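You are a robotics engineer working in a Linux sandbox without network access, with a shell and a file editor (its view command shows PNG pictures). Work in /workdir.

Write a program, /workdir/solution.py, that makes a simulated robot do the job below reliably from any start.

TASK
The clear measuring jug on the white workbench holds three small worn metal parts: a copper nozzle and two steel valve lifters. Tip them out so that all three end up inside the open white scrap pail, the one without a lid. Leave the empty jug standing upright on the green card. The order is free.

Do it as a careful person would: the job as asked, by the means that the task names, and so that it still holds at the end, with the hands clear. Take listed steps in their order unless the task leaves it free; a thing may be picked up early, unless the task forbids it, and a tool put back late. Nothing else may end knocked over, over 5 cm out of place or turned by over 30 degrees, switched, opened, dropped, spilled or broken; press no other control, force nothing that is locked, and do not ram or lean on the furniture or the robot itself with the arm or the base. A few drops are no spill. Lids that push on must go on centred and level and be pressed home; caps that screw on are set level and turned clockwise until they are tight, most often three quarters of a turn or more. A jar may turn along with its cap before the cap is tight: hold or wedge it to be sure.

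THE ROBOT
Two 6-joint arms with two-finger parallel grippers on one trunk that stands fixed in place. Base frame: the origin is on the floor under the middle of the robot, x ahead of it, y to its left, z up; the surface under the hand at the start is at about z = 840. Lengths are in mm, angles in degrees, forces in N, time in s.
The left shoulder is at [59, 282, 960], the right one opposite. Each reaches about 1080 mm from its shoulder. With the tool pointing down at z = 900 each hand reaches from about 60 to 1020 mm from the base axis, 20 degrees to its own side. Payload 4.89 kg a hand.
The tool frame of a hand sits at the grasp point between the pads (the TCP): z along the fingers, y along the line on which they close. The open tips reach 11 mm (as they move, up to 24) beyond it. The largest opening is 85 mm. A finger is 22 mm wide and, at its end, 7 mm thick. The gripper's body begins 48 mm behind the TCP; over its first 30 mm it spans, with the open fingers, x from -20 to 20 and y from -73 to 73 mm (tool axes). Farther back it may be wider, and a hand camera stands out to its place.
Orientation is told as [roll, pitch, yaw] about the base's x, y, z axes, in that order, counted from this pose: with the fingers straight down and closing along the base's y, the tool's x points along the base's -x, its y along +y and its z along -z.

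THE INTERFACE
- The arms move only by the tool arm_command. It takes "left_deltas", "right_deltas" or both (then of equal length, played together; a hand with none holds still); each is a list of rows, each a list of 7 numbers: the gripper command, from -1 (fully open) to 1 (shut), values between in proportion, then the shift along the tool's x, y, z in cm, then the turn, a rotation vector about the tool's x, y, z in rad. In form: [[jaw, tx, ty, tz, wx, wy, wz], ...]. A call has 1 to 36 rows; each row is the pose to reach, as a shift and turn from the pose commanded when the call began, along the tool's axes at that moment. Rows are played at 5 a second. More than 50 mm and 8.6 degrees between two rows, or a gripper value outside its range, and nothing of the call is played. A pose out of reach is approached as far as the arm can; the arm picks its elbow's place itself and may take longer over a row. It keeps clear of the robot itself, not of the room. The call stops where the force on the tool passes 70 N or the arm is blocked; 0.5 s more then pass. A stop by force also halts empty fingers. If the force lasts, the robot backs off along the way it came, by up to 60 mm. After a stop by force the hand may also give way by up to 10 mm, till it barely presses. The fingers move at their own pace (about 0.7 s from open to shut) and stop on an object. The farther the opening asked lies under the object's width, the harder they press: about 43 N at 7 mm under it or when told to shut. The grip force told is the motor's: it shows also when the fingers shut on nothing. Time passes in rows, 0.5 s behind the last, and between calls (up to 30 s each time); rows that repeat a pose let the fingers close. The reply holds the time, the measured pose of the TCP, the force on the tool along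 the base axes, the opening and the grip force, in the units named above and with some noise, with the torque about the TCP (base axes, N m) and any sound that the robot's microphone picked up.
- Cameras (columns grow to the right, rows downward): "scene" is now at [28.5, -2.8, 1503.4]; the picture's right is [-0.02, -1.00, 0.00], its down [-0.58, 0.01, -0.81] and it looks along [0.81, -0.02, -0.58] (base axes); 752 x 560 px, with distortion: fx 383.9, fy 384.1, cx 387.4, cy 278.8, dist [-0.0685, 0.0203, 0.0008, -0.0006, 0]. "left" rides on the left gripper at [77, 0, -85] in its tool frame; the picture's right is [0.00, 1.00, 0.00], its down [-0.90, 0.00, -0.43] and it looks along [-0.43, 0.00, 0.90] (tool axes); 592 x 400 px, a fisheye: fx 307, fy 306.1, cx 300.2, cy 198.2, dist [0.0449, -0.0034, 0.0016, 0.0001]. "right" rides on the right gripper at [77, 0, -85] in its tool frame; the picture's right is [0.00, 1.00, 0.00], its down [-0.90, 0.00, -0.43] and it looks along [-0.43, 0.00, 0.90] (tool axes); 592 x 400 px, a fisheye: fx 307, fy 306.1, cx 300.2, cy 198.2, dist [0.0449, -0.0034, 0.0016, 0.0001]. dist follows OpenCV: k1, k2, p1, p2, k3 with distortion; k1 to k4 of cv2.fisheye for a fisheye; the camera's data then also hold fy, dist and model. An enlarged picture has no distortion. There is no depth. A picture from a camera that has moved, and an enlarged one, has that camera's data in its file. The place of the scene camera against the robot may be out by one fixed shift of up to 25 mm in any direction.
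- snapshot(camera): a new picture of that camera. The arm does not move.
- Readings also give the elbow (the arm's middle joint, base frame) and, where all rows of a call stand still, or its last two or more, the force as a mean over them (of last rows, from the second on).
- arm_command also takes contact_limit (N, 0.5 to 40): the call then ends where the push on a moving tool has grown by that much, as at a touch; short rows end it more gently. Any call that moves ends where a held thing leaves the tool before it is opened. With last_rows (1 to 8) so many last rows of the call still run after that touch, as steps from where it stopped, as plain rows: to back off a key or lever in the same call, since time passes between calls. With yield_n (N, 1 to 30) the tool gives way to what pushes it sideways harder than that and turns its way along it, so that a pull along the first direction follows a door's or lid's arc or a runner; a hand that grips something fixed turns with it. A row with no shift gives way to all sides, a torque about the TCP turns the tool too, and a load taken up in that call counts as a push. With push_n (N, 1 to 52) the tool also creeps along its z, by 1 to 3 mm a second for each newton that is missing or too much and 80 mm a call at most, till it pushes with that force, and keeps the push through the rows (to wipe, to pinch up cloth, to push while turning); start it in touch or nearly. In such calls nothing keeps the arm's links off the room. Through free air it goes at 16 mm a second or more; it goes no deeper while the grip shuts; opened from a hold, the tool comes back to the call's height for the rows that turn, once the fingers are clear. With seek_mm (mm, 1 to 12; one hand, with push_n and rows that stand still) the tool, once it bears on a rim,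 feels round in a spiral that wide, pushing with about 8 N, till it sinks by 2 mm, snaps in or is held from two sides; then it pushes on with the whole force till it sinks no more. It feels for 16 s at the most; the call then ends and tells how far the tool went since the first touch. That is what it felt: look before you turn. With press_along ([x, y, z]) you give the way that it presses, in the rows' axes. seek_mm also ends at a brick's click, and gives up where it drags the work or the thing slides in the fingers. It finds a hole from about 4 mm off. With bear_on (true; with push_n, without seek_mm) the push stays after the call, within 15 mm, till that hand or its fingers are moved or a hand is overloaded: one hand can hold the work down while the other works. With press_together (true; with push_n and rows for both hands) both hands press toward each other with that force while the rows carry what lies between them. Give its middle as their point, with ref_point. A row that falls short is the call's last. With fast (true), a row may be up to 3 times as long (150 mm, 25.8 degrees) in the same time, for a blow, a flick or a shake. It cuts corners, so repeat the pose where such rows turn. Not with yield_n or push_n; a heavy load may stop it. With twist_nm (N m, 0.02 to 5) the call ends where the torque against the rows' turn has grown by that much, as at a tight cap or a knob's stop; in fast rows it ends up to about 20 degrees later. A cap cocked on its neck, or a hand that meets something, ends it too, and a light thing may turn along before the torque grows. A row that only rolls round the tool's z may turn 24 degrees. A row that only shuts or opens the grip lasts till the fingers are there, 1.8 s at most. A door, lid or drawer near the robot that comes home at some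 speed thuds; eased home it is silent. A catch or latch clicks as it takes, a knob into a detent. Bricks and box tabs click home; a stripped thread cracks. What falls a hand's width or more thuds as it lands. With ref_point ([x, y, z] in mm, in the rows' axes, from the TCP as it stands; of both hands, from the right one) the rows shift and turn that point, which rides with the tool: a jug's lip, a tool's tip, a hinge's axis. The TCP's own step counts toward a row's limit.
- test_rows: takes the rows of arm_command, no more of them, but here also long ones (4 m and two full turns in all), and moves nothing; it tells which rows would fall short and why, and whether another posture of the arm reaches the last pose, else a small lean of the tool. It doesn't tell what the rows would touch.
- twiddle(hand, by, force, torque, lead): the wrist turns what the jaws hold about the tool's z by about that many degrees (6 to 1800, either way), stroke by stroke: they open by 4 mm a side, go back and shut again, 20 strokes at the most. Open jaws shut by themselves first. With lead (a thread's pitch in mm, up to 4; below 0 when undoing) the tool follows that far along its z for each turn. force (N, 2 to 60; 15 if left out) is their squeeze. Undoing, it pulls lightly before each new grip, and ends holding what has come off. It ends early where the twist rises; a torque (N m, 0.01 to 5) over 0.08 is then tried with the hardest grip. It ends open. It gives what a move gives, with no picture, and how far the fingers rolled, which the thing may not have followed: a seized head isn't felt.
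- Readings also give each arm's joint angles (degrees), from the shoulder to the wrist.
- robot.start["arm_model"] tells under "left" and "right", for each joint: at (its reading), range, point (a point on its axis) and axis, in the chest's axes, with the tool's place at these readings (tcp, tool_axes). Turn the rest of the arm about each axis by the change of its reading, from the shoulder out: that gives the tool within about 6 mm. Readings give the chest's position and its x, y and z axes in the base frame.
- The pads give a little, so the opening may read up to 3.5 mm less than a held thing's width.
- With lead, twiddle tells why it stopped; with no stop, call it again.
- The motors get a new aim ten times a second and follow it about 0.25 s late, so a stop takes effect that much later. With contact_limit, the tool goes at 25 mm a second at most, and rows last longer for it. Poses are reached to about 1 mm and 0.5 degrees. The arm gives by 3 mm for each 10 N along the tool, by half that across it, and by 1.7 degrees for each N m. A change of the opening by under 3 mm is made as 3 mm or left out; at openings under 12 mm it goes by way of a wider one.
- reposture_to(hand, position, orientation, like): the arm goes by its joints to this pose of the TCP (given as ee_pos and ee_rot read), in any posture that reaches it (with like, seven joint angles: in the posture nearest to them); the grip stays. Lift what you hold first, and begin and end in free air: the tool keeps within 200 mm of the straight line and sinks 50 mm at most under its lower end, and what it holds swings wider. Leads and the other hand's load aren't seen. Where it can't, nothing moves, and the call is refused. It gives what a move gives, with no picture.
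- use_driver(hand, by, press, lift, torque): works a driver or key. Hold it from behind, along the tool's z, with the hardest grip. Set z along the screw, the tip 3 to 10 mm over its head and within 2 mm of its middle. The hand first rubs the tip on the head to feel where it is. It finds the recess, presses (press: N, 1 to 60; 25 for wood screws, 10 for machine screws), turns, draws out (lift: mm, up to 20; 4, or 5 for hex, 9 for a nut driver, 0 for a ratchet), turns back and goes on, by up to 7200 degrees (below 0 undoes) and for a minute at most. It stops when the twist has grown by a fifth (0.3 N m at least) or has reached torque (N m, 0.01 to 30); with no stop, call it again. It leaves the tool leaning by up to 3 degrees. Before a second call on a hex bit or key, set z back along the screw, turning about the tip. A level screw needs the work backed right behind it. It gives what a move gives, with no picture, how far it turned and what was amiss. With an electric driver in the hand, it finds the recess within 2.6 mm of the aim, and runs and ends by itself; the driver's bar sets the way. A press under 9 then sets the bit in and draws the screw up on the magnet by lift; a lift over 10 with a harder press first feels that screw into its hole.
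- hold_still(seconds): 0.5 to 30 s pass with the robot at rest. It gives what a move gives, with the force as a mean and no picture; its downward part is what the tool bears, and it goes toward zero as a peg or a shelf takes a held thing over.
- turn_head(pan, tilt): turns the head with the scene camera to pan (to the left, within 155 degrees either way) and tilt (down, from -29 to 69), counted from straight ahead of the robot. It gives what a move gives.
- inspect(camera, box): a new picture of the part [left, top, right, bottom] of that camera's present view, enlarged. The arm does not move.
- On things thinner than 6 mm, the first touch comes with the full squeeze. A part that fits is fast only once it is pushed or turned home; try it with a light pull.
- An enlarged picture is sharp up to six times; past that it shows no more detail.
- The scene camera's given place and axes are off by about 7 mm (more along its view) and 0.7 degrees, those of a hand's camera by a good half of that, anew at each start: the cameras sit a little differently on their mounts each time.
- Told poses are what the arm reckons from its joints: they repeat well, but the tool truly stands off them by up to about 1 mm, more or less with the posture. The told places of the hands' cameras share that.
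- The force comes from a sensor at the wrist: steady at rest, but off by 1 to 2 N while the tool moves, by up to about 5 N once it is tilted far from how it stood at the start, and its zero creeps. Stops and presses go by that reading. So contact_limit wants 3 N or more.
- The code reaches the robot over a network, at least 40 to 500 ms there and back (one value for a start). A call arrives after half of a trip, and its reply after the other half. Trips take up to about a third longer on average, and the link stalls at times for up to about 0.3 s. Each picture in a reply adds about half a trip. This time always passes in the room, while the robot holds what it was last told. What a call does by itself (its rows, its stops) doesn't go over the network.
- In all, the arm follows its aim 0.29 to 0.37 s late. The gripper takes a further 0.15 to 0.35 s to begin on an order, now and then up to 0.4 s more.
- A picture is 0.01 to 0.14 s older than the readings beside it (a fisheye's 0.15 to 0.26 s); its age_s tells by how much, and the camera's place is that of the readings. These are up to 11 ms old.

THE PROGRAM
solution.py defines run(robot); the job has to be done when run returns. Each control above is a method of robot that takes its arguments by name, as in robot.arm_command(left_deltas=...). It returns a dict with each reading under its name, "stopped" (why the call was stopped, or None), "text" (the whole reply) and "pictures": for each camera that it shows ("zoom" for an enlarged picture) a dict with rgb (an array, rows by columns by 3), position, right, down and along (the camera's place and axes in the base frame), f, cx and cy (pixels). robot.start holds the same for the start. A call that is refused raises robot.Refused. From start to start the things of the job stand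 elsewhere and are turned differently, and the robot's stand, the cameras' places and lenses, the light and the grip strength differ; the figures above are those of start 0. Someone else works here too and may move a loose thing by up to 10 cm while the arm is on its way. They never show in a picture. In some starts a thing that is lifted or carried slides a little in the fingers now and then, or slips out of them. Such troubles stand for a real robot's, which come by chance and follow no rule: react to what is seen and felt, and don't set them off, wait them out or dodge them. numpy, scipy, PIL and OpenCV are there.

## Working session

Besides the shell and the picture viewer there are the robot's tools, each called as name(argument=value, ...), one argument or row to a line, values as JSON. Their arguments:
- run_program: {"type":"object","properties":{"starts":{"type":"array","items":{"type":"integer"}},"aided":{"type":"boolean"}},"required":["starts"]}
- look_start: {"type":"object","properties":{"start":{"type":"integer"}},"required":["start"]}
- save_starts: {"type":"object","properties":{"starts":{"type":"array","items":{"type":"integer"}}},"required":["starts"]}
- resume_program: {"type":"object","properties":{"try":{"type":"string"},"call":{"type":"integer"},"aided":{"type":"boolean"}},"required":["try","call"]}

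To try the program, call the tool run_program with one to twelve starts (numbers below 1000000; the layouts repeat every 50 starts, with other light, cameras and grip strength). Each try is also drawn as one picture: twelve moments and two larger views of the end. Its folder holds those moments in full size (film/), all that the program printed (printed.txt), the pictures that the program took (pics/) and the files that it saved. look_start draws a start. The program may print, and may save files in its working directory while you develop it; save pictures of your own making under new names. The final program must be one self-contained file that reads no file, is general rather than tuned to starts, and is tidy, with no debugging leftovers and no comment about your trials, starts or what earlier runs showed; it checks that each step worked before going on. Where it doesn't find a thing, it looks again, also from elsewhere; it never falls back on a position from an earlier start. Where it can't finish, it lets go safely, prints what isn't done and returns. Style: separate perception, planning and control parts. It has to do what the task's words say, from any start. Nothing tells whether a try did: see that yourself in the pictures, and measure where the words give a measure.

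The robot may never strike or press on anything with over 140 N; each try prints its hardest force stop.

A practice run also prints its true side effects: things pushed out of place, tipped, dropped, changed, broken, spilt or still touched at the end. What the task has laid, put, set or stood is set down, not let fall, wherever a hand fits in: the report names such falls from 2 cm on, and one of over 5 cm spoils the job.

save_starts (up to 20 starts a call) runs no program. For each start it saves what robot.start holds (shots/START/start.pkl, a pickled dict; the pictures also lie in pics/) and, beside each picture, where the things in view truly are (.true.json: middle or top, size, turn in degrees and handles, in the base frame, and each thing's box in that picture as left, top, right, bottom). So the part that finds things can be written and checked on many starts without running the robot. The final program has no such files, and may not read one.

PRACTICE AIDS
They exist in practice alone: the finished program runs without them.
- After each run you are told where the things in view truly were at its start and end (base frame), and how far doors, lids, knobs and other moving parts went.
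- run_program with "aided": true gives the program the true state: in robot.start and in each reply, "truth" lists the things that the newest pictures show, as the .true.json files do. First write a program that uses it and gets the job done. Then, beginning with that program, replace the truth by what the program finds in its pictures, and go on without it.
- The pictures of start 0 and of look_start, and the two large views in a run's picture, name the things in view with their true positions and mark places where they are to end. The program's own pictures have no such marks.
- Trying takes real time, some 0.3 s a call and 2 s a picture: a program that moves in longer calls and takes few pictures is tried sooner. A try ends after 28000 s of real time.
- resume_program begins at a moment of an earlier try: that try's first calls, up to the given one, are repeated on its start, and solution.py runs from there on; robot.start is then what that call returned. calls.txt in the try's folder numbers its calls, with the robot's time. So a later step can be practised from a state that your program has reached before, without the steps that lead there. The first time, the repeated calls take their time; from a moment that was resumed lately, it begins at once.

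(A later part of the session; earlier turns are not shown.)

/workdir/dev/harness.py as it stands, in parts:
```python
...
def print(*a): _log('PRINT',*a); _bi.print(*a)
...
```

```bash
cd /workdir && cat solution.py | sed -n 480,1000p
```

```text
    return pinch.inverse().stepped(np.array([0, 0, 0, 0, -2.5, 0]), JUG.PINCH)


def plan_release(tool, side):
    """The way off the handle: the hand turns to its slant, draws back and rises over the jug."""
    slanted = Pose(tool.place, turn(UP, -ENTRY_SLANT * side) @ tool.axes)
    clear = slanted.shifted(-75 * level(heading_of(slanted.axes[:, 2])))
    return slanted, clear, at_least(clear, JUG.height + 70)


def tipped_jug(pail, side, heading, lean, tilt):
    """The jug rolled about a heading, its lip over the pail. Leaning it back about its own axis gains reach."""
    axes = (turn(level(heading - 90), lean * min(1, tilt / 70)) @ turn(level(heading), side * tilt)
            @ turn(UP, heading + 90 * side))
    round_about = np.linspace(0, 2 * np.pi, 181)
    rim, foot = (JUG.body.wall(round_about, z) @ axes.T for z in (JUG.height, 0.0))
    lip = rim[rim[:, 2].argmin()]
    place = pail.place - LIP_SHORT * level(heading - 90 * side) - lip
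    lowest = min(lip[2] - JUG.spout * np.sin(np.radians(tilt)), foot[:, 2].min())
    return Pose([*place[:2], BENCH_Z + PAIL.height + LIP_HEIGHT - lowest], axes)


def plan_pour(model, pail, hold, side):
    """The mildest pour that the arm reaches, or None. hold is the jug's pose in the tool's frame."""
    for lean, short in ((8, 0), (14, 0), (20, 0), (20, 15), (20, 30)):
        for swing in (5, -10, 20):
            heading = model.bearing(pail.place) + swing * side
            half_tipped, *tip = (tipped_jug(pail, side, heading, lean, tilt).shifted(-short * level(heading))
                                 @ hold.inverse() for tilt in (60, *POUR_TILTS))
            wait = Pose.standing(pail.place - 320 * level(heading), heading + 90 * side).shifted(CARRY_HEIGHT * UP)
            lead_in = half_tipped.shifted(LIP_SHORT * level(heading - 90 * side) - 130 * level(heading))
            pour = Pour(wait @ hold.inverse(), lead_in, tip)
            if model.reaches([pour.wait, pour.lead_in, *pour.tip[::8], pour.tip[-1]]):
                return pour
    return None


def choose_hand(models, jug, pail):
    """The hand and the side of the fingers that reach the handle with the least detour and can pour, or None."""
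    def detour(choice):
        name, side = choice
        sideways = (jug.heading - (90 + ENTRY_SLANT) * side - models[name].bearing(jug.place) + 180) % 360 - 180
        return abs(sideways) + apart(models[name].shoulder, jug.carry(JUG.PINCH)) / 4

    for name, side in sorted(itertools.product(models, (1, -1)), key=detour):
        if plan_grasp(models[name], jug, side) and plan_pour(models[name], pail, expected_hold(side), side):
            return name, side
    return None


def plan_righting(tool, hold):
    """Lifts the held jug straight up until it can swing freely over the pail, and turns it upright there."""
    jug = tool @ hold
    raised = at_least(tool, PAIL.height + 2 * JUG.radius)
    return [raised, Pose(raised.place, turn(UP, heading_of(jug.axes[:, 1]) - 90) @ hold.axes.T)]


def spot_on_card(card, pail):
    """The place on the card's middle line that is nearest to its centre and leaves the jug room beside the pail."""
    spots = [card.carry([shift, 0, 0]) for shift in sorted(range(-50, 51, 5), key=abs)]
    return max(spots, key=lambda spot: min(apart(spot, pail.place), PAIL.rim + JUG.radius - 15))


def plan_stand(model, spot, pail, hold, side):
    """The tool's pose with the jug upright on a spot and the hand clear of the pail, or None."""
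    for swing in (15, 30, 0, 45, -15, -30, 60):
        jug = Pose.standing(spot, model.bearing(spot) + (90 + swing) * side)
        jug = jug.shifted(-5 * jug.axes[:, 0])
        tool = jug @ hold.inverse()
        too_flat = max(0, LEAST_DIP - dip_of(tool.axes[:, 2]))
        tool = jug.stepped(np.array([0, 0, 0, too_flat * side, 0, 0])) @ hold.inverse()
        if apart(tool.place, pail.place) > PAIL.rim + 55 and model.reaches([tool.shifted(CARRY_HEIGHT * UP), tool]):
            return tool
    return None


def is_on_card(jug, card):
    along, across, _ = np.abs(card.inverse().carry(jug.place))
    return along < CARD.length / 2 - 40 and across < CARD.width / 2 - 10


# ======================================================================================================
# Control: moving, looking and checking
# ======================================================================================================

FULL_OPENING, ENTRY_OPENING, LOOSE_OPENING = 85.0, 38.0, 22.0
HANDLE_GAPS = (6.0, 16.0)  # what the fingers read on the strap, square or askew
TOOL_DOWN = np.diag([-1.0, 1.0, -1.0])  # the axes from which roll, pitch and yaw are counted
WORK_AREAS = [((750, 0), 400),  # middle and reach of each search: the whole at a glance, then part by part
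              *(((x, y), 170) for y in (160, -160, 480, -480) for x in (580, 900))]
SURE_SCORE = 0.44  # from a close look; clutter can pass for the jug in a wide one
WATCH_POSTS = [(400, 390, 1350), (600, 380, 1400)]  # for the left hand's camera; the right one's are mirrored
BUMP = 10  # a force that ends a move which should be free
NEARBY = 140  # covers a thing that someone has moved


class Trouble(Exception):
    """The job can't go on."""


class Mishap(Trouble):
    """A step didn't work, but can be tried again."""


class Camera:
    def __init__(self, robot, name):
        self.robot, self.name = robot, name
        self.advance = 0.0  # how far the camera sits ahead of its told place

    def picture(self, middle, radius):
        """A picture, enlarged to a ball round middle where that is in view."""
        picture = self.robot.snapshot(camera=self.name)["pictures"][self.name]
        box = box_round(picture, middle, radius)
        if box:
            picture = self.robot.inspect(camera=self.name, box=box)["pictures"]["zoom"]
        return {**picture, "position": picture["position"] + self.advance * np.asarray(picture["along"])}

    def calibrate(self, picture, standing):
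        """Seen from above, a thing that seems to float or sink tells how far the camera is out along its view."""
        self.advance += 0.85 * (BENCH_Z - standing.place[2]) / picture["along"][2]


class Head:
    def __init__(self, robot):
        self.robot, self.camera = robot, Camera(robot, "scene")
        self.eye = np.asarray(robot.start["pictures"]["scene"]["position"], float)

    def look(self, middle, radius):
        sight = middle - self.eye
        self.robot.turn_head(pan=float(heading_of(sight)), tilt=float(min(dip_of(sight), 65)))
        return self.camera.picture(middle, radius)


class Hand:
    def __init__(self, robot, name):
        self.robot, self.name, self.camera = robot, name, Camera(robot, name)
        self.model = ArmModel(robot.start, name)
        self.mirror = np.array([1, 1 if name == "left" else -1, 1])
        self.rests = {False: Pose(self.mirror * [400, 380, 1300], TOOL_DOWN),
                      True: Pose(self.mirror * [520, 300, 1250], tool_axes(0, 20))}
        self.reading, self.opening, self.camera_up = robot.start, FULL_OPENING, False
        self.thuds = 0  # how many were heard while this hand moved

    @property
    def pose(self):
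        turned = Rotation.from_euler("xyz", self.reading[f"{self.name}_ee_rot"], degrees=True).as_matrix()
        return Pose(self.reading[f"{self.name}_ee_pos"], turned @ TOOL_DOWN)

    @property
    def holds_handle(self):
        return self.opening == 0 and HANDLE_GAPS[0] < self.reading[f"{self.name}_finger_gap"] < HANDLE_GAPS[1]

    def travel(self, goals, opening=None, mm=40, degrees=7, **options):
        """Passes through the goals in straight lines, at most mm and degrees a row. Returns why it stopped, if so."""
        if opening is not None:
            self.opening = opening
        path = []
        for start, goal in zip([self.pose, *goals], goals):
            step = start.step_to(goal)
            count = int(np.ceil(max(np.linalg.norm(step[:3]) / mm, np.linalg.norm(step[3:]) / degrees, 1)))
            path += [start.stepped(step * (row + 1) / count) for row in range(count)]
        for first in range(0, len(path), 36):
            steps = [self.pose.step_to(pose) for pose in path[first:first + 36]]
            rows = [np.r_[1 - 2 * self.opening / FULL_OPENING, step[:3] / 10, np.radians(step[3:])].tolist()
                    for step in steps]
            self.reading = self.robot.arm_command(**{f"{self.name}_deltas": rows}, **options)
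            self.thuds += self.reading["text"].count("thud")
            if self.reading["stopped"]:
                return self.reading["stopped"]
        return None

    def move(self, goals, **options):
        """Travels, and makes sure that the hand got there."""
        stopped = self.travel(goals, **options)
        miss = self.pose.step_to(goals[-1])
        if stopped or np.linalg.norm(miss[:3]) > 10 or np.linalg.norm(miss[3:]) > 5:
            raise Mishap(f"the {self.name} hand didn't reach its goal ({stopped or 'it fell short'})")

    def set_opening(self, opening):
        self.travel([self.pose], opening=opening)

    def load(self):
        """The downward force on the tool. Its zero depends on the pose, so only like poses compare."""
        self.reading = self.robot.hold_still(seconds=1)
        return -self.reading[f"{self.name}_contact_force"][2]

    def retire(self):
        """Goes up and out of the head camera's way, with open fingers."""
        self.move([at_least(self.pose, 340), self.rests[self.camera_up]], opening=FULL_OPENING)

    def turn_camera_up(self):
        """Changes, high over the bench, to the posture in which the hand works sideways."""
        if not self.camera_up:
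            ready = self.rests[True]
            orientation = Rotation.from_matrix(ready.axes @ TOOL_DOWN).as_euler("xyz", degrees=True)
            self.reading = self.robot.reposture_to(hand=self.name, position=ready.place.tolist(),
                                                   orientation=orientation.tolist(),
                                                   like=self.model.solve(ready).tolist())
            if self.reading["stopped"]:
                raise Trouble(f"the {self.name} arm couldn't change its posture ({self.reading['stopped']})")
            self.camera_up = True


class Post:
    """A place from which a free hand's camera watches the bench."""

    def __init__(self, hand, eye):
        self.hand, self.eye = hand, hand.mirror * np.array(eye, float)

    def look(self, middle, radius):
        self.hand.travel([viewing_pose(self.eye, middle, self.hand.camera_up)])
        return self.hand.camera.picture(middle, radius)


class Job:
    ATTEMPTS = 6
    LEAST_PARTS_WEIGHT = 1.2

    def __init__(self, robot):
        self.head = Head(robot)
        self.hands = {name: Hand(robot, name) for name in ("left", "right")}
        self.lookouts = [self.head] + [Post(hand, WATCH_POSTS[0]) for hand in self.hands.values()]
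        self.worker = self.side = None
        self.jug = self.pail = self.card = None  # where each was last seen standing
        self.hold = None  # the jug's pose in the worker's tool frame while it is held
        self.poured = self.on_card = False

    # ---- looking ----

    def search(self, shape, finder, last_seen=None):
        """Looks for a thing round its last place, then over the whole work area, from one lookout after another."""
        def glance(lookout, place, reach):
            middle = Pose.standing(place).carry([0, 0, shape.height / 2])
            return finder(lookout.look(middle, reach + shape.radius), middle, reach)

        nearby = [(last_seen.place, NEARBY)] if last_seen else []
        for lookout, (place, reach) in [*itertools.product(self.lookouts, nearby),
                                        *itertools.product(self.lookouts, WORK_AREAS)]:
            seen = glance(lookout, place, reach)
            if seen and (seen.score < SURE_SCORE or reach > NEARBY or apart(seen.pose.place, place) > 30):
                seen = glance(lookout, seen.pose.place, 60)
            if seen and seen.score >= SURE_SCORE:
                return Pose.standing(seen.pose.place, seen.pose.heading)
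        raise Trouble(f"the {shape.name} wasn't found standing on the bench")

    def locate_pail(self):
        self.pail = self.search(PAIL, find_pail, self.pail)

    def locate_card(self):
        self.card = self.search(CARD, find_card, self.card)

    def locate_jug(self):
        self.jug = self.search(JUG, lambda *view: find_jug(*view, self.pail), self.jug)

    def sight_jug(self, reach):
        """Looks at the standing jug with the worker's camera. Returns how far its handle was off, and the picture."""
        middle = self.jug.carry([15, 0, JUG.height / 2])
        picture = self.worker.camera.picture(middle, reach + JUG.radius)
        seen = find_jug(picture, self.jug.place, reach, self.pail)
        if not seen:
            return np.inf, picture
        if picture["along"][2] < -0.8:
            self.worker.camera.calibrate(picture, seen.pose)
        off = apart(seen.pose.carry(JUG.PINCH), self.jug.carry(JUG.PINCH))
        self.jug = Pose.standing(seen.pose.place, seen.pose.heading)
        return off, picture

    def overlook_jug(self):
        """Brings the worker's camera over the jug and pins the jug down from there. Returns the picture."""
        for _ in range(4):
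            self.worker.travel([plan_overlook(self.worker.model, self.jug)], opening=FULL_OPENING)
            off, picture = self.sight_jug(reach=70)
            if off < 50:
                return picture
            if off == np.inf:
                self.worker.retire()
                self.locate_pail()
                self.locate_jug()
        raise Mishap("the jug wasn't seen clearly from above")

    def measure_hold(self):
        """Sees from the side how the jug sits in the fingers now."""
        tool = self.worker.pose
        expected = tool @ self.hold
        for post in self.lookouts[:len(WATCH_POSTS)]:
            seen = find_held_jug(post.look(expected.carry([0, 0, JUG.height / 2]), 150), expected)
            if seen:
                self.hold = tool.inverse() @ seen.pose
                return

    # ---- the steps ----

    def prepare(self):
        for hand in self.hands.values():
            hand.retire()
        self.locate_pail()
        self.locate_card()
        self.locate_jug()
        choice = choose_hand({name: hand.model for name, hand in self.hands.items()}, self.jug, self.pail)
        if not choice:
            raise Trouble("neither hand reaches both the jug's handle and the pail")
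        self.worker, self.side = self.hands[choice[0]], choice[1]
        watcher = next(hand for hand in self.hands.values() if hand is not self.worker)
        self.lookouts = [Post(watcher, eye) for eye in WATCH_POSTS] + [self.head]
        self.worker.turn_camera_up()

    def planned_grasp(self):
        grasp = plan_grasp(self.worker.model, self.jug, self.side)
        if not grasp:
            raise Trouble("the jug's handle is out of reach")
        return grasp

    def take_jug(self):
        worker = self.worker
        self.overlook_jug()
        grasp = self.planned_grasp()
        worker.move([grasp.above], opening=ENTRY_OPENING)
        worker.move([grasp.before], contact_limit=BUMP)
        if self.sight_jug(reach=35)[0] > 18:
            raise Mishap("the jug wasn't where it had been seen")
        grasp = self.planned_grasp()
        worker.move([grasp.before, grasp.entry], contact_limit=BUMP)
        worker.move([grasp.pinch], opening=LOOSE_OPENING, degrees=3)
        worker.set_opening(0)
        if not worker.holds_handle:
            raise Mishap("the fingers missed the handle")
        self.hold, self.on_card = expected_hold(self.side), False
        self.carry([grasp.pinch.shifted(20 * UP)], mm=7)
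        self.carry([grasp.pinch.shifted(CARRY_HEIGHT * UP)])

    def carry(self, goals, mm=25, **options):
        """Moves the held jug, and makes sure that it is still held."""
        self.worker.move(goals, mm=mm, degrees=6, **options)
        if not self.worker.holds_handle:
            raise Mishap("the handle slipped from the fingers")

    def planned_pour(self):
        pour = plan_pour(self.worker.model, self.pail, self.hold, self.side)
        if not pour:
            raise Trouble("the pail is out of reach")
        return pour

    def aim_at_pail(self):
        """Brings the half-tipped jug over the pail, and sees that the pail is still there. Returns the plan."""
        self.carry([self.planned_pour().wait])
        self.measure_hold()
        self.locate_pail()
        self.carry([self.planned_pour().lead_in])
        for _ in range(5):
            pour, aimed_at = self.planned_pour(), self.pail
            self.carry(pour.tip[:1])
            self.locate_pail()
            if apart(self.pail.place, aimed_at.place) < 25:
                return self.planned_pour()
        raise Trouble("the pail doesn't stay in one place")

    def pour(self):
        worker = self.worker
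        pour = self.aim_at_pail()
        load, thuds = worker.load(), worker.thuds
        self.carry(pour.tip[1:])
        self.carry([*pour.tip[::-6], pour.tip[0]])
        self.poured = load - worker.load() > self.LEAST_PARTS_WEIGHT or worker.thuds > thuds
        self.carry([pour.lead_in, pour.wait])
        if not self.poured:
            raise Mishap("the jug got no lighter and nothing was heard to fall")
        self.locate_pail()

    def planned_stand(self, spot):
        stand = plan_stand(self.worker.model, spot, self.pail, self.hold, self.side)
        if not stand:
            raise Trouble("the place for the jug is out of reach")
        return stand

    def hover_over(self, spot):
        """Brings the jug, upright, to just over a spot on the bench."""
        stand = self.planned_stand(spot)
        self.carry([stand.shifted(CARRY_HEIGHT * UP)])
        self.carry([stand.shifted(2 * HOVER_HEIGHT * UP)], contact_limit=BUMP)
        self.measure_hold()
        self.carry([self.planned_stand(spot).shifted(HOVER_HEIGHT * UP)])

    def stand_on_card(self):
        self.locate_card()
        aimed_at = spot_on_card(self.card, self.pail)
        self.hover_over(aimed_at)
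        self.locate_card()
        spot = spot_on_card(self.card, self.pail)
        if apart(spot, aimed_at) > 25:
            raise Mishap("the card wasn't where it had been seen")
        self.set_down(spot)

    def set_down(self, spot):
        """Lowers the hovering jug until the bench takes it, and lets go."""
        stand = self.planned_stand(spot)
        self.carry([stand.shifted(HOVER_HEIGHT * UP)])
        for _ in range(3):
            touched = self.worker.travel([stand.shifted(-25 * UP)], mm=3, contact_limit=4)
            if touched and self.worker.pose.place[2] < stand.place[2] + 18:
                jug = self.worker.pose @ self.hold
                self.jug = Pose.standing(jug.place, jug.heading)
                return self.let_go()
        raise Mishap("the jug didn't meet the bench where it should")

    def let_go(self):
        """Loosens the fingers, draws them off the handle and rises."""
        self.hold = None
        self.worker.set_opening(max(LOOSE_OPENING, self.worker.opening))
        slanted, clear, risen = plan_release(self.worker.pose, self.side)
        self.worker.travel([slanted], degrees=4)
        self.worker.set_opening(max(ENTRY_OPENING, self.worker.opening))
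        self.worker.travel([clear, risen], mm=20)

    def check_jug(self):
        picture = self.overlook_jug()
        card = find_card(picture, self.jug.place, NEARBY)
        if card:
            self.card = card.pose
        else:
            self.locate_card()
        self.on_card = is_on_card(self.jug, self.card)
        self.poured = not jug_shows_parts(picture, self.jug)
        if not self.poured:
            raise Mishap("a part is still in the jug")
        if not self.on_card:
            raise Mishap("the jug stands beside the card")

    def check_pail(self):
        worker = self.worker
        worker.travel([plan_peek(worker.model, self.pail)])
        picture = worker.camera.picture(self.pail.carry([0, 0, PAIL.height / 2]), 170)
        worker.travel([worker.rests[True]])
        seen = find_pail(picture, self.pail.place, 40)
        self.poured = pail_shows_parts(picture, seen.pose if seen else self.pail)
        if not self.poured:
            raise Trouble("the jug is empty, but no parts show in the pail")

    def recover(self):
        """After a mishap: lifts the jug clear and rights it if it is still held, or else gets the hand clear."""
        if self.hold and self.worker.holds_handle:
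            self.worker.travel(plan_righting(self.worker.pose, self.hold), mm=25, degrees=6)
        else:
            self.let_go()

    # ---- the whole job ----

    def work(self):
        self.prepare()
        for _ in range(self.ATTEMPTS):
            try:
                if not self.hold:
                    self.take_jug()
                if not self.poured:
                    self.pour()
                self.stand_on_card()
                self.check_jug()
                return self.check_pail()
            except Mishap as mishap:
                print(f"Trying again: {mishap}.")
                self.recover()
        raise Trouble("too many steps went wrong")

    def withdraw(self):
        """Puts a jug that is still held back where it was taken from, and gets the hand clear."""
        if self.hold:
            self.recover()
        if self.hold:
            self.hover_over(self.jug.place)
            self.set_down(self.jug.place)
        if self.worker:
            self.worker.retire()

    def undone(self):
        return [step for step, done in (("the parts aren't all tipped into the pail", self.poured),
                                        ("the jug doesn't stand on the green card", self.on_card),
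                                        ("the jug is still in the hand", not self.hold)) if not done]


def run(robot):
    job = Job(robot)
    for stage in (job.work, job.withdraw):
        try:
            stage()
        except (Trouble, robot.Refused) as trouble:
            print(f"Stopped: {trouble}.")
    print(f"Not done: {'; '.join(job.undone())}." if job.undone() else "Done: the jug stands empty on the card.")
```

run_program(
  starts=[60012,70043,80047,90025,100031,110018,120044,130036,140029,150040],
)

```text
start 60012: the program ran to its end; ended at 112 s after 79 calls; force stops 0; side effects: none; picture: runs/033_start60012/film.png
truly, at the start (base frame, mm): torch nozzle middle [749.0, 135.0, 870.0], turned -45.0 degrees; white scrap pail middle [975.0, 29.0, 937.0], turned -117.0 degrees; valve lifter middle [737.0, 183.0, 869.0], turned -45.0 degrees; valve lifter middle [779.0, 169.0, 869.0], turned -45.0 degrees; measuring jug middle [746.0, 173.0, 912.0], turned 135.0 degrees; green parts card middle [536.0, -17.0, 840.0], turned -141.0 degrees
truly, at the end (base frame, mm): torch nozzle middle [961.0, 12.0, 852.0], turned -144.0 degrees; white scrap pail middle [972.0, 19.0, 937.0], turned -115.0 degrees; valve lifter middle [1004.0, 41.0, 853.0], turned -1.0 degrees; measuring jug middle [537.0, -12.0, 913.0], turned 73.0 degrees; green parts card middle [536.0, -17.0, 840.0], turned -141.0 degrees; black bottle cap middle [891.0, 347.0, 1152.0], turned -82.0 degrees
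truly, parts that move: engine fan turns from 0 (shut) to 360 (open) degrees: -0 at the start, -0 to -0 on the way, -0 at the end
Done: the jug stands empty on the card.

start 70043: the program ran to its end; ended at 123 s after 85 calls; force stops 0; side effects: none; picture: runs/033_start70043/film.png
truly, at the start (base frame, mm): torch nozzle middle [785.0, 99.0, 870.0], turned -45.0 degrees; white scrap pail middle [1011.0, -7.0, 937.0], turned -117.0 degrees; valve lifter middle [772.0, 147.0, 869.0], turned -45.0 degrees; valve lifter middle [815.0, 133.0, 869.0], turned -45.0 degrees; measuring jug middle [782.0, 138.0, 912.0], turned 135.0 degrees; green parts card middle [774.0, -24.0, 840.0], turned -53.0 degrees
truly, at the end (base frame, mm): torch nozzle middle [1017.0, -19.0, 852.0], turned 63.0 degrees; white scrap pail middle [1012.0, -12.0, 937.0], turned -117.0 degrees; measuring jug middle [770.0, -12.0, 913.0], turned 126.0 degrees; green parts card middle [774.0, -24.0, 840.0], turned -53.0 degrees
Stopped: the jug is empty, but no parts show in the pail.
Not done: the parts aren't all tipped into the pail.

start 80047: the program ran to its end; ended at 139 s after 79 calls; force stops 0; side effects: none; picture: runs/033_start80047/film.png
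truly, at the start (base frame, mm): torch nozzle middle [750.0, 134.0, 870.0], turned -45.0 degrees; white scrap pail middle [975.0, 28.0, 937.0], turned -117.0 degrees; valve lifter middle [737.0, 182.0, 869.0], turned -45.0 degrees; valve lifter middle [779.0, 168.0, 869.0], turned -45.0 degrees; measuring jug middle [746.0, 173.0, 912.0], turned 135.0 degrees; green parts card middle [656.0, 4.0, 840.0], turned -12.0 degrees
truly, at the end (base frame, mm): torch nozzle middle [968.0, 59.0, 852.0], turned -102.0 degrees; white scrap pail middle [976.0, 21.0, 937.0], turned -114.0 degrees; valve lifter middle [1016.0, 65.0, 853.0], turned 47.0 degrees; valve lifter middle [974.0, -23.0, 853.0], turned -73.0 degrees; measuring jug middle [660.0, 14.0, 913.0], turned 81.0 degrees; green parts card middle [656.0, 4.0, 840.0], turned -12.0 degrees; black bottle cap middle [892.0, 347.0, 1152.0], turned -82.0 degrees
truly, parts that move: engine fan turns from 0 (shut) to 360 (open) degrees: -0 at the start, -0 to -0 on the way, -0 at the end
Done: the jug stands empty on the card.

start 90025: the program ran to its end; ended at 122 s after 79 calls; force stops 0; side effects: none; picture: runs/033_start90025/film.png
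truly, at the start (base frame, mm): torch nozzle middle [749.0, 205.0, 870.0], turned -45.0 degrees; white scrap pail middle [975.0, 99.0, 937.0], turned -117.0 degrees; valve lifter middle [737.0, 253.0, 869.0], turned -45.0 degrees; valve lifter middle [779.0, 239.0, 869.0], turned -45.0 degrees; measuring jug middle [746.0, 244.0, 912.0], turned 135.0 degrees; green parts card middle [588.0, 88.0, 840.0], turned 55.0 degrees
truly, at the end (base frame, mm): torch nozzle middle [978.0, 59.0, 852.0], turned -60.0 degrees; white scrap pail middle [983.0, 90.0, 937.0], turned -119.0 degrees; valve lifter middle [1018.0, 137.0, 853.0], turned -126.0 degrees; valve lifter middle [946.0, 76.0, 853.0], turned 94.0 degrees; measuring jug middle [591.0, 94.0, 913.0], turned 85.0 degrees; green parts card middle [588.0, 88.0, 840.0], turned 55.0 degrees; black bottle cap middle [891.0, 418.0, 1152.0], turned -82.0 degrees
truly, parts that move: first aid cabinet door turns from 0 (shut) to 105 (open) degrees: 0 at the start, 0 to 0 on the way, 0 at the end
Done: the jug stands empty on the card.

start 100031: the program ran to its end; ended at 114 s after 82 calls; force stops 0; side effects: none; picture: runs/033_start100031/film.png
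truly, at the start (base frame, mm): torch nozzle middle [749.0, 205.0, 870.0], turned -45.0 degrees; white scrap pail middle [975.0, 99.0, 937.0], turned -117.0 degrees; valve lifter middle [737.0, 253.0, 869.0], turned -45.0 degrees; valve lifter middle [779.0, 239.0, 869.0], turned -45.0 degrees; measuring jug middle [746.0, 244.0, 912.0], turned 135.0 degrees; green parts card middle [535.0, 49.0, 840.0], turned 149.0 degrees
truly, at the end (base frame, mm): torch nozzle middle [963.0, 137.0, 852.0], turned -138.0 degrees; white scrap pail middle [978.0, 94.0, 937.0], turned -116.0 degrees; valve lifter middle [940.0, 108.0, 853.0], turned -169.0 degrees; valve lifter middle [1010.0, 116.0, 853.0], turned -32.0 degrees; measuring jug middle [543.0, 69.0, 913.0], turned 83.0 degrees; green parts card middle [535.0, 49.0, 840.0], turned 149.0 degrees; black bottle cap middle [891.0, 418.0, 1152.0], turned -82.0 degrees
truly, parts that move: first aid cabinet door turns from 0 (shut) to 105 (open) degrees: 0 at the start, 0 to 0 on the way, 0 at the end; engine fan turns from 0 (shut) to 360 (open) degrees: -0 at the start, -0 to -0 on the way, -0 at the end
Done: the jug stands empty on the card.

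start 110018: the program ran to its end; ended at 133 s after 90 calls; force stops 0; side effects: none; picture: runs/033_start110018/film.png
truly, at the start (base frame, mm): torch nozzle middle [714.0, 170.0, 870.0], turned -45.0 degrees; white scrap pail middle [940.0, 64.0, 937.0], turned -117.0 degrees; valve lifter middle [701.0, 218.0, 869.0], turned -45.0 degrees; valve lifter middle [744.0, 204.0, 869.0], turned -45.0 degrees; measuring jug middle [711.0, 208.0, 912.0], turned 135.0 degrees; green parts card middle [731.0, 11.0, 840.0], turned -53.0 degrees
truly, at the end (base frame, mm): torch nozzle middle [985.0, 25.0, 852.0], turned -25.0 degrees; white scrap pail middle [939.0, 51.0, 937.0], turned -115.0 degrees; valve lifter middle [956.0, 53.0, 853.0], turned -103.0 degrees; valve lifter middle [900.0, 74.0, 853.0], turned -89.0 degrees; measuring jug middle [728.0, 18.0, 913.0], turned 82.0 degrees; green parts card middle [731.0, 11.0, 840.0], turned -53.0 degrees; black bottle cap middle [856.0, 382.0, 1152.0], turned -82.0 degrees; cola bottle middle [856.0, 382.0, 992.0], turned -82.0 degrees
truly, parts that move: first aid cabinet door turns from 0 (shut) to 105 (open) degrees: 0 at the start, 0 to 0 on the way, 0 at the end
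Trying again: the jug wasn't where it had been seen.
Done: the jug stands empty on the card.

start 120044: the program ran to its end; ended at 133 s after 79 calls; force stops 0; side effects: none; picture: runs/033_start120044/film.png
truly, at the start (base frame, mm): torch nozzle middle [714.0, 170.0, 870.0], turned -45.0 degrees; white scrap pail middle [940.0, 64.0, 937.0], turned -117.0 degrees; valve lifter middle [701.0, 218.0, 869.0], turned -45.0 degrees; valve lifter middle [744.0, 204.0, 869.0], turned -45.0 degrees; measuring jug middle [711.0, 208.0, 912.0], turned 135.0 degrees; green parts card middle [631.0, -60.0, 840.0], turned -99.0 degrees
truly, at the end (base frame, mm): torch nozzle middle [926.0, 55.0, 852.0], turned 156.0 degrees; white scrap pail middle [935.0, 47.0, 937.0], turned -116.0 degrees; valve lifter middle [930.0, 10.0, 868.0], turned 47.0 degrees; valve lifter middle [977.0, 33.0, 853.0], turned -36.0 degrees; measuring jug middle [632.0, -54.0, 913.0], turned 75.0 degrees; green parts card middle [631.0, -60.0, 840.0], turned -99.0 degrees; black bottle cap middle [856.0, 382.0, 1152.0], turned -82.0 degrees; cola bottle middle [856.0, 382.0, 992.0], turned -82.0 degrees
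truly, parts that move: first aid cabinet door turns from 0 (shut) to 105 (open) degrees: 0 at the start, 0 to 0 on the way, 0 at the end; engine fan turns from 0 (shut) to 360 (open) degrees: -0 at the start, -0 to -0 on the way, -0 at the end
Done: the jug stands empty on the card.

start 130036: the program ran to its end; ended at 112 s after 79 calls; force stops 0; side effects: none; picture: runs/033_start130036/film.png
truly, at the start (base frame, mm): torch nozzle middle [714.0, 170.0, 870.0], turned -45.0 degrees; white scrap pail middle [940.0, 64.0, 937.0], turned -117.0 degrees; valve lifter middle [701.0, 218.0, 869.0], turned -45.0 degrees; valve lifter middle [744.0, 204.0, 869.0], turned -45.0 degrees; measuring jug middle [711.0, 208.0, 912.0], turned 135.0 degrees; green parts card middle [481.0, 76.0, 840.0], turned -127.0 degrees
truly, at the end (base frame, mm): torch nozzle middle [977.0, 70.0, 852.0], turned 77.0 degrees; white scrap pail middle [938.0, 52.0, 937.0], turned -115.0 degrees; valve lifter middle [928.0, 4.0, 853.0], turned -82.0 degrees; valve lifter middle [897.0, 66.0, 853.0], turned -164.0 degrees; measuring jug middle [482.0, 82.0, 913.0], turned 81.0 degrees; green parts card middle [481.0, 76.0, 840.0], turned -127.0 degrees; black bottle cap middle [856.0, 382.0, 1152.0], turned -82.0 degrees; cola bottle middle [856.0, 382.0, 992.0], turned -82.0 degrees
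truly, parts that move: first aid cabinet door turns from 0 (shut) to 105 (open) degrees: 0 at the start, 0 to 0 on the way, 0 at the end
Done: the jug stands empty on the card.

start 140029: the program ran to its end; ended at 113 s after 79 calls; force stops 0; side effects: none; picture: runs/033_start140029/film.png
truly, at the start (base frame, mm): torch nozzle middle [714.0, 170.0, 870.0], turned -45.0 degrees; white scrap pail middle [940.0, 64.0, 937.0], turned -117.0 degrees; valve lifter middle [701.0, 218.0, 869.0], turned -45.0 degrees; valve lifter middle [744.0, 204.0, 869.0], turned -45.0 degrees; measuring jug middle [711.0, 208.0, 912.0], turned 135.0 degrees; green parts card middle [614.0, 52.0, 840.0], turned 96.0 degrees
truly, at the end (base frame, mm): torch nozzle middle [952.0, 52.0, 852.0], turned 128.0 degrees; white scrap pail middle [933.0, 44.0, 937.0], turned -116.0 degrees; valve lifter middle [929.0, 72.0, 853.0], turned 149.0 degrees; valve lifter middle [920.0, 19.0, 853.0], turned 89.0 degrees; measuring jug middle [614.0, 57.0, 913.0], turned 94.0 degrees; green parts card middle [614.0, 52.0, 840.0], turned 96.0 degrees; black bottle cap middle [856.0, 382.0, 1152.0], turned -82.0 degrees; cola bottle middle [856.0, 382.0, 992.0], turned -82.0 degrees
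truly, parts that move: first aid cabinet door turns from 0 (shut) to 105 (open) degrees: 0 at the start, 0 to 0 on the way, 0 at the end
Done: the jug stands empty on the card.

start 150040: the program ran to its end; ended at 109 s after 79 calls; force stops 0; side effects: none; picture: runs/033_start150040/film.png
truly, at the start (base frame, mm): torch nozzle middle [714.0, 170.0, 870.0], turned -45.0 degrees; white scrap pail middle [940.0, 64.0, 937.0], turned -117.0 degrees; valve lifter middle [701.0, 218.0, 869.0], turned -45.0 degrees; valve lifter middle [744.0, 204.0, 869.0], turned -45.0 degrees; measuring jug middle [711.0, 208.0, 912.0], turned 135.0 degrees; green parts card middle [627.0, 37.0, 840.0], turned 83.0 degrees
truly, at the end (base frame, mm): torch nozzle middle [972.0, 3.0, 852.0], turned 178.0 degrees; white scrap pail middle [943.0, 39.0, 937.0], turned -116.0 degrees; valve lifter middle [936.0, 1.0, 853.0], turned -15.0 degrees; valve lifter middle [980.0, 47.0, 853.0], turned 36.0 degrees; measuring jug middle [629.0, 48.0, 913.0], turned 82.0 degrees; green parts card middle [627.0, 37.0, 840.0], turned 83.0 degrees; black bottle cap middle [856.0, 382.0, 1152.0], turned -82.0 degrees; cola bottle middle [856.0, 382.0, 992.0], turned -82.0 degrees
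truly, parts that move: first aid cabinet door turns from 0 (shut) to 105 (open) degrees: 0 at the start, 0 to 0 on the way, 0 at the end; engine fan turns from 0 (shut) to 360 (open) degrees: -0 at the start, -0 to -0 on the way, -0 at the end
Done: the jug stands empty on the card.
```

```bash
cd /workdir && for s in 70043 60012 110018; do echo == $s; ls runs/033_start$s runs/033_start$s/pics | tr '\n' ' '; echo; cat runs/033_start$s/printed.txt; done; echo; cat runs/033_start70043/calls.txt | cut -c1-260 | tail -50
```

```text
== 70043
runs/033_start70043: calls.txt film film.png pics printed.txt solution.py  runs/033_start70043/pics: 000_left.json 000_left.png 000_right.json 000_right.png 000_scene.json 000_scene.png 005_scene.json 005_scene.png 006_zoom.json 006_zoom.png 008_scene.json 008_scene.png 009_zoom.json 009_zoom.png 011_scene.json 011_scene.png 012_zoom.json 012_zoom.png 014_scene.json 014_scene.png 015_zoom.json 015_zoom.png 017_scene.json 017_scene.png 018_zoom.json 018_zoom.png 020_scene.json 020_scene.png 021_zoom.json 021_zoom.png 023_scene.json 023_scene.png 024_zoom.json 024_zoom.png 026_scene.json 026_scene.png 027_zoom.json 027_zoom.png 031_right.json 031_right.png 032_zoom.json 032_zoom.png 037_right.json 037_right.png 038_zoom.json 038_zoom.png 049_left.json 049_left.png 050_zoom.json 050_zoom.png 052_left.json 052_left.png 053_zoom.json 053_zoom.png 058_left.json 058_left.png 059_zoom.json 059_zoom.png 069_left.json 069_left.png 070_zoom.json 070_zoom.png 072_left.json 072_left.png 073_zoom.json 073_zoom.png 079_left.json 079_left.png 080_zoom.json 080_zoom.png 083_left.json 083_left.png 084_zoom.json 084_zoom.png 095_right.json 095_right.png 096_zoom.json 096_zoom.png 098_right.json 098_right.png 099_zoom.json 099_zoom.png 
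Stopped: the jug is empty, but no parts show in the pail.
Not done: the parts aren't all tipped into the pail.
== 60012
runs/033_start60012: calls.txt film film.png pics printed.txt solution.py  runs/033_start60012/pics: 000_left.json 000_left.png 000_right.json 000_right.png 000_scene.json 000_scene.png 005_scene.json 005_scene.png 006_zoom.json 006_zoom.png 008_scene.json 008_scene.png 009_zoom.json 009_zoom.png 011_scene.json 011_scene.png 012_zoom.json 012_zoom.png 014_scene.json 014_scene.png 015_zoom.json 015_zoom.png 017_scene.json 017_scene.png 018_zoom.json 018_zoom.png 020_scene.json 020_scene.png 021_zoom.json 021_zoom.png 025_left.json 025_left.png 026_zoom.json 026_zoom.png 030_left.json 030_left.png 031_zoom.json 031_zoom.png 042_right.json 042_right.png 043_zoom.json 043_zoom.png 045_right.json 045_right.png 046_zoom.json 046_zoom.png 051_right.json 051_right.png 052_zoom.json 052_zoom.png 061_right.json 061_right.png 062_zoom.json 062_zoom.png 064_right.json 064_right.png 065_zoom.json 065_zoom.png 071_right.json 071_right.png 072_zoom.json 072_zoom.png 075_right.json 075_right.png 076_zoom.json 076_zoom.png 087_left.json 087_left.png 088_zoom.json 088_zoom.png 091_left.json 091_left.png 092_zoom.json 092_zoom.png 
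Done: the jug stands empty on the card.
== 110018
runs/033_start110018: calls.txt film film.png pics printed.txt solution.py  runs/033_start110018/pics: 000_left.json 000_left.png 000_right.json 000_right.png 000_scene.json 000_scene.png 005_scene.json 005_scene.png 006_zoom.json 006_zoom.png 008_scene.json 008_scene.png 009_zoom.json 009_zoom.png 011_scene.json 011_scene.png 012_zoom.json 012_zoom.png 014_scene.json 014_scene.png 015_zoom.json 015_zoom.png 017_scene.json 017_scene.png 018_zoom.json 018_zoom.png 020_scene.json 020_scene.png 021_zoom.json 021_zoom.png 025_left.json 025_left.png 026_zoom.json 026_zoom.png 030_left.json 030_left.png 031_zoom.json 031_zoom.png 038_left.json 038_left.png 039_zoom.json 039_zoom.png 043_left.json 043_left.png 044_zoom.json 044_zoom.png 055_right.json 055_right.png 056_zoom.json 056_zoom.png 058_right.json 058_right.png 059_zoom.json 059_zoom.png 064_right.json 064_right.png 065_zoom.json 065_zoom.png 074_right.json 074_right.png 075_zoom.json 075_zoom.png 077_right.json 077_right.png 078_zoom.json 078_zoom.png 084_right.json 084_right.png 085_zoom.json 085_zoom.png 088_right.json 088_right.png 089_zoom.json 089_zoom.png 099_left.json 099_left.png 101_zoom.json 101_zoom.png 103_left.json 103_left.png 104_zoom.json 104_zoom.png 
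Trying again: the jug wasn't where it had been seen.
Done: the jug stands empty on the card.

36 42.3 s arm_command
37 43.7 s arm_command
38 45.1 s arm_command
39 48.0 s arm_command
40 50.9 s arm_command
41 54.1 s arm_command
42 54.2 s snapshot
43 54.4 s inspect
44 56.5 s arm_command
45 56.6 s snapshot
46 56.8 s inspect
47 60.5 s arm_command
48 62.4 s arm_command
49 63.5 s arm_command
50 63.6 s snapshot
51 63.8 s inspect
52 65.8 s hold_still
53 73.8 s arm_command
54 77.0 s arm_command
55 78.7 s hold_still
56 82.8 s arm_command
57 83.8 s arm_command
58 83.9 s snapshot
59 84.1 s inspect
60 86.0 s arm_command
61 86.2 s snapshot
62 86.4 s inspect
63 88.9 s arm_command
64 95.9 s arm_command
65 97.3 s arm_command
66 97.4 s snapshot
67 97.6 s inspect
68 99.0 s arm_command
69 100.4 s arm_command
70 100.5 s snapshot
71 100.7 s inspect
72 102.2 s arm_command
73 106.3 s arm_command
74 107.8 s arm_command
75 109.4 s arm_command
76 110.8 s arm_command
77 113.8 s arm_command
78 115.7 s arm_command
79 115.8 s snapshot
80 116.0 s inspect
81 118.5 s arm_command
82 118.6 s snapshot
83 118.8 s inspect
84 121.9 s arm_command
85 123.2 s arm_command
```

View /workdir/runs/033_start70043/film.png

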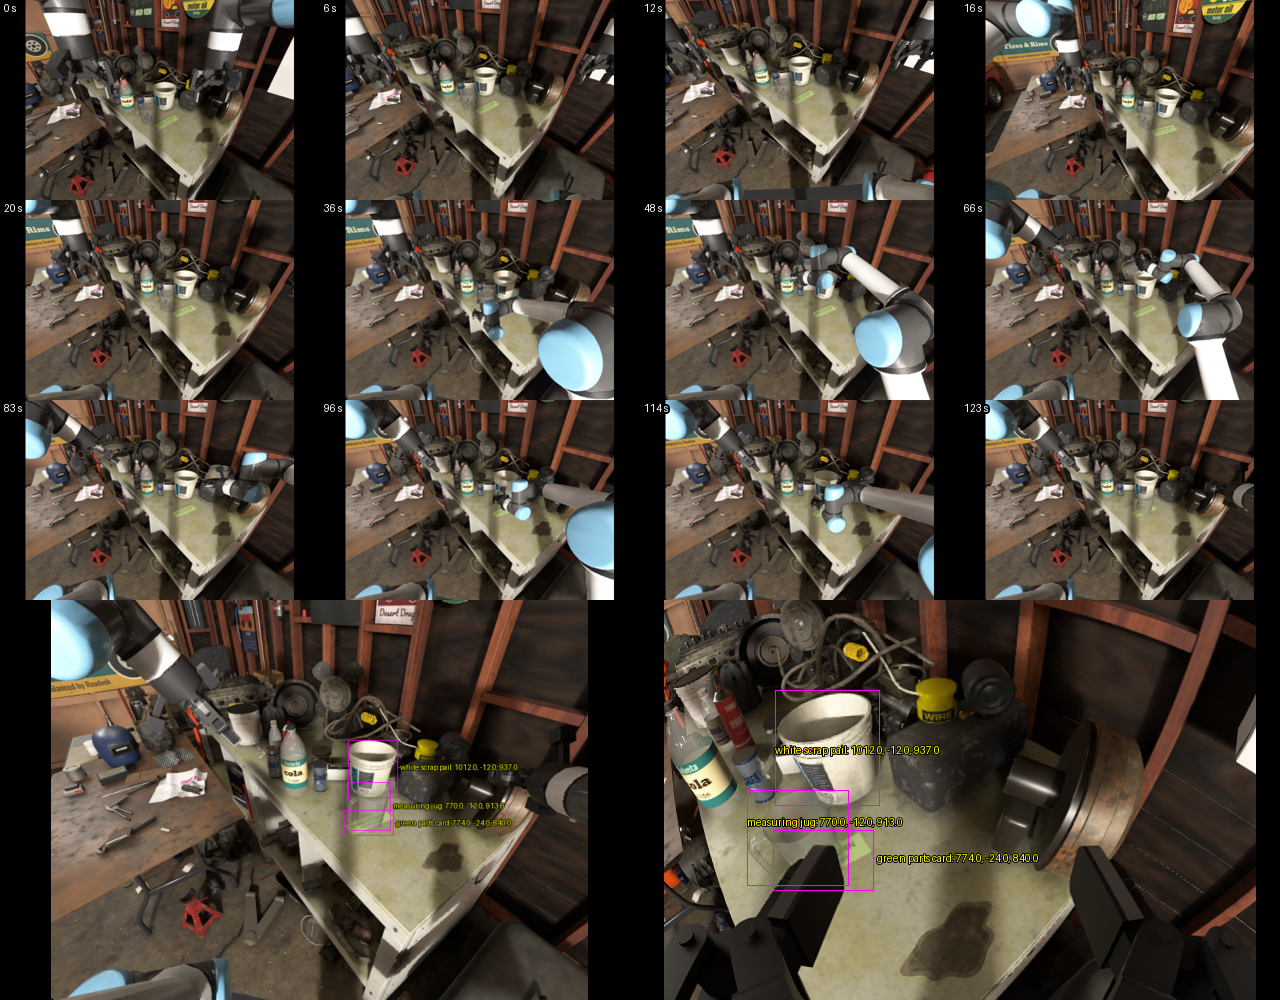

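```bash
cd /workdir && python3 - <<'E'
from PIL import Image
fs=['runs/033_start70043/pics/096_zoom.png','runs/033_start70043/pics/099_zoom.png','runs/033_start60012/pics/088_zoom.png','runs/033_start60012/pics/092_zoom.png']
ims=[Image.open(f).convert('RGB') for f in fs]
print([i.size for i in ims])
W=620
out=Image.new('RGB',(2*W,2*W))
for k,i in enumerate(ims):
    s=W/max(i.size); i=i.resize((int(i.width*s),int(i.height*s)),Image.LANCZOS)
    out.paste(i,((k%2)*W,(k//2)*W))
out.save('v/endchecks_033.png')
E
cat runs/033_start70043/pics/099_zoom.json; echo; cat runs/033_start70043/pics/098_right.json
```

```text
[(592, 592), (592, 592), (592, 592), (592, 592)]
{"position": [812.1, -63.8, 1233.7], "right": [0.2702, -0.9628, 0.0058], "down": [-0.8377, -0.238, -0.4915], "along": [0.4746, 0.1279, -0.8709], "f": 523.1, "cx": 303.4, "cy": 353.9, "age_s": 0.23}
{"position": [812.4, -63.9, 1233.3], "right": [0.2702, -0.9628, 0.0057], "down": [-0.8383, -0.2382, -0.4903], "along": [0.4734, 0.1277, -0.8715], "f": 307.0, "cx": 300.2, "cy": 198.2, "fy": 306.1, "dist": [0.0449, -0.0034, 0.0016, 0.0001], "model": "fisheye", "age_s": 0.229}
```

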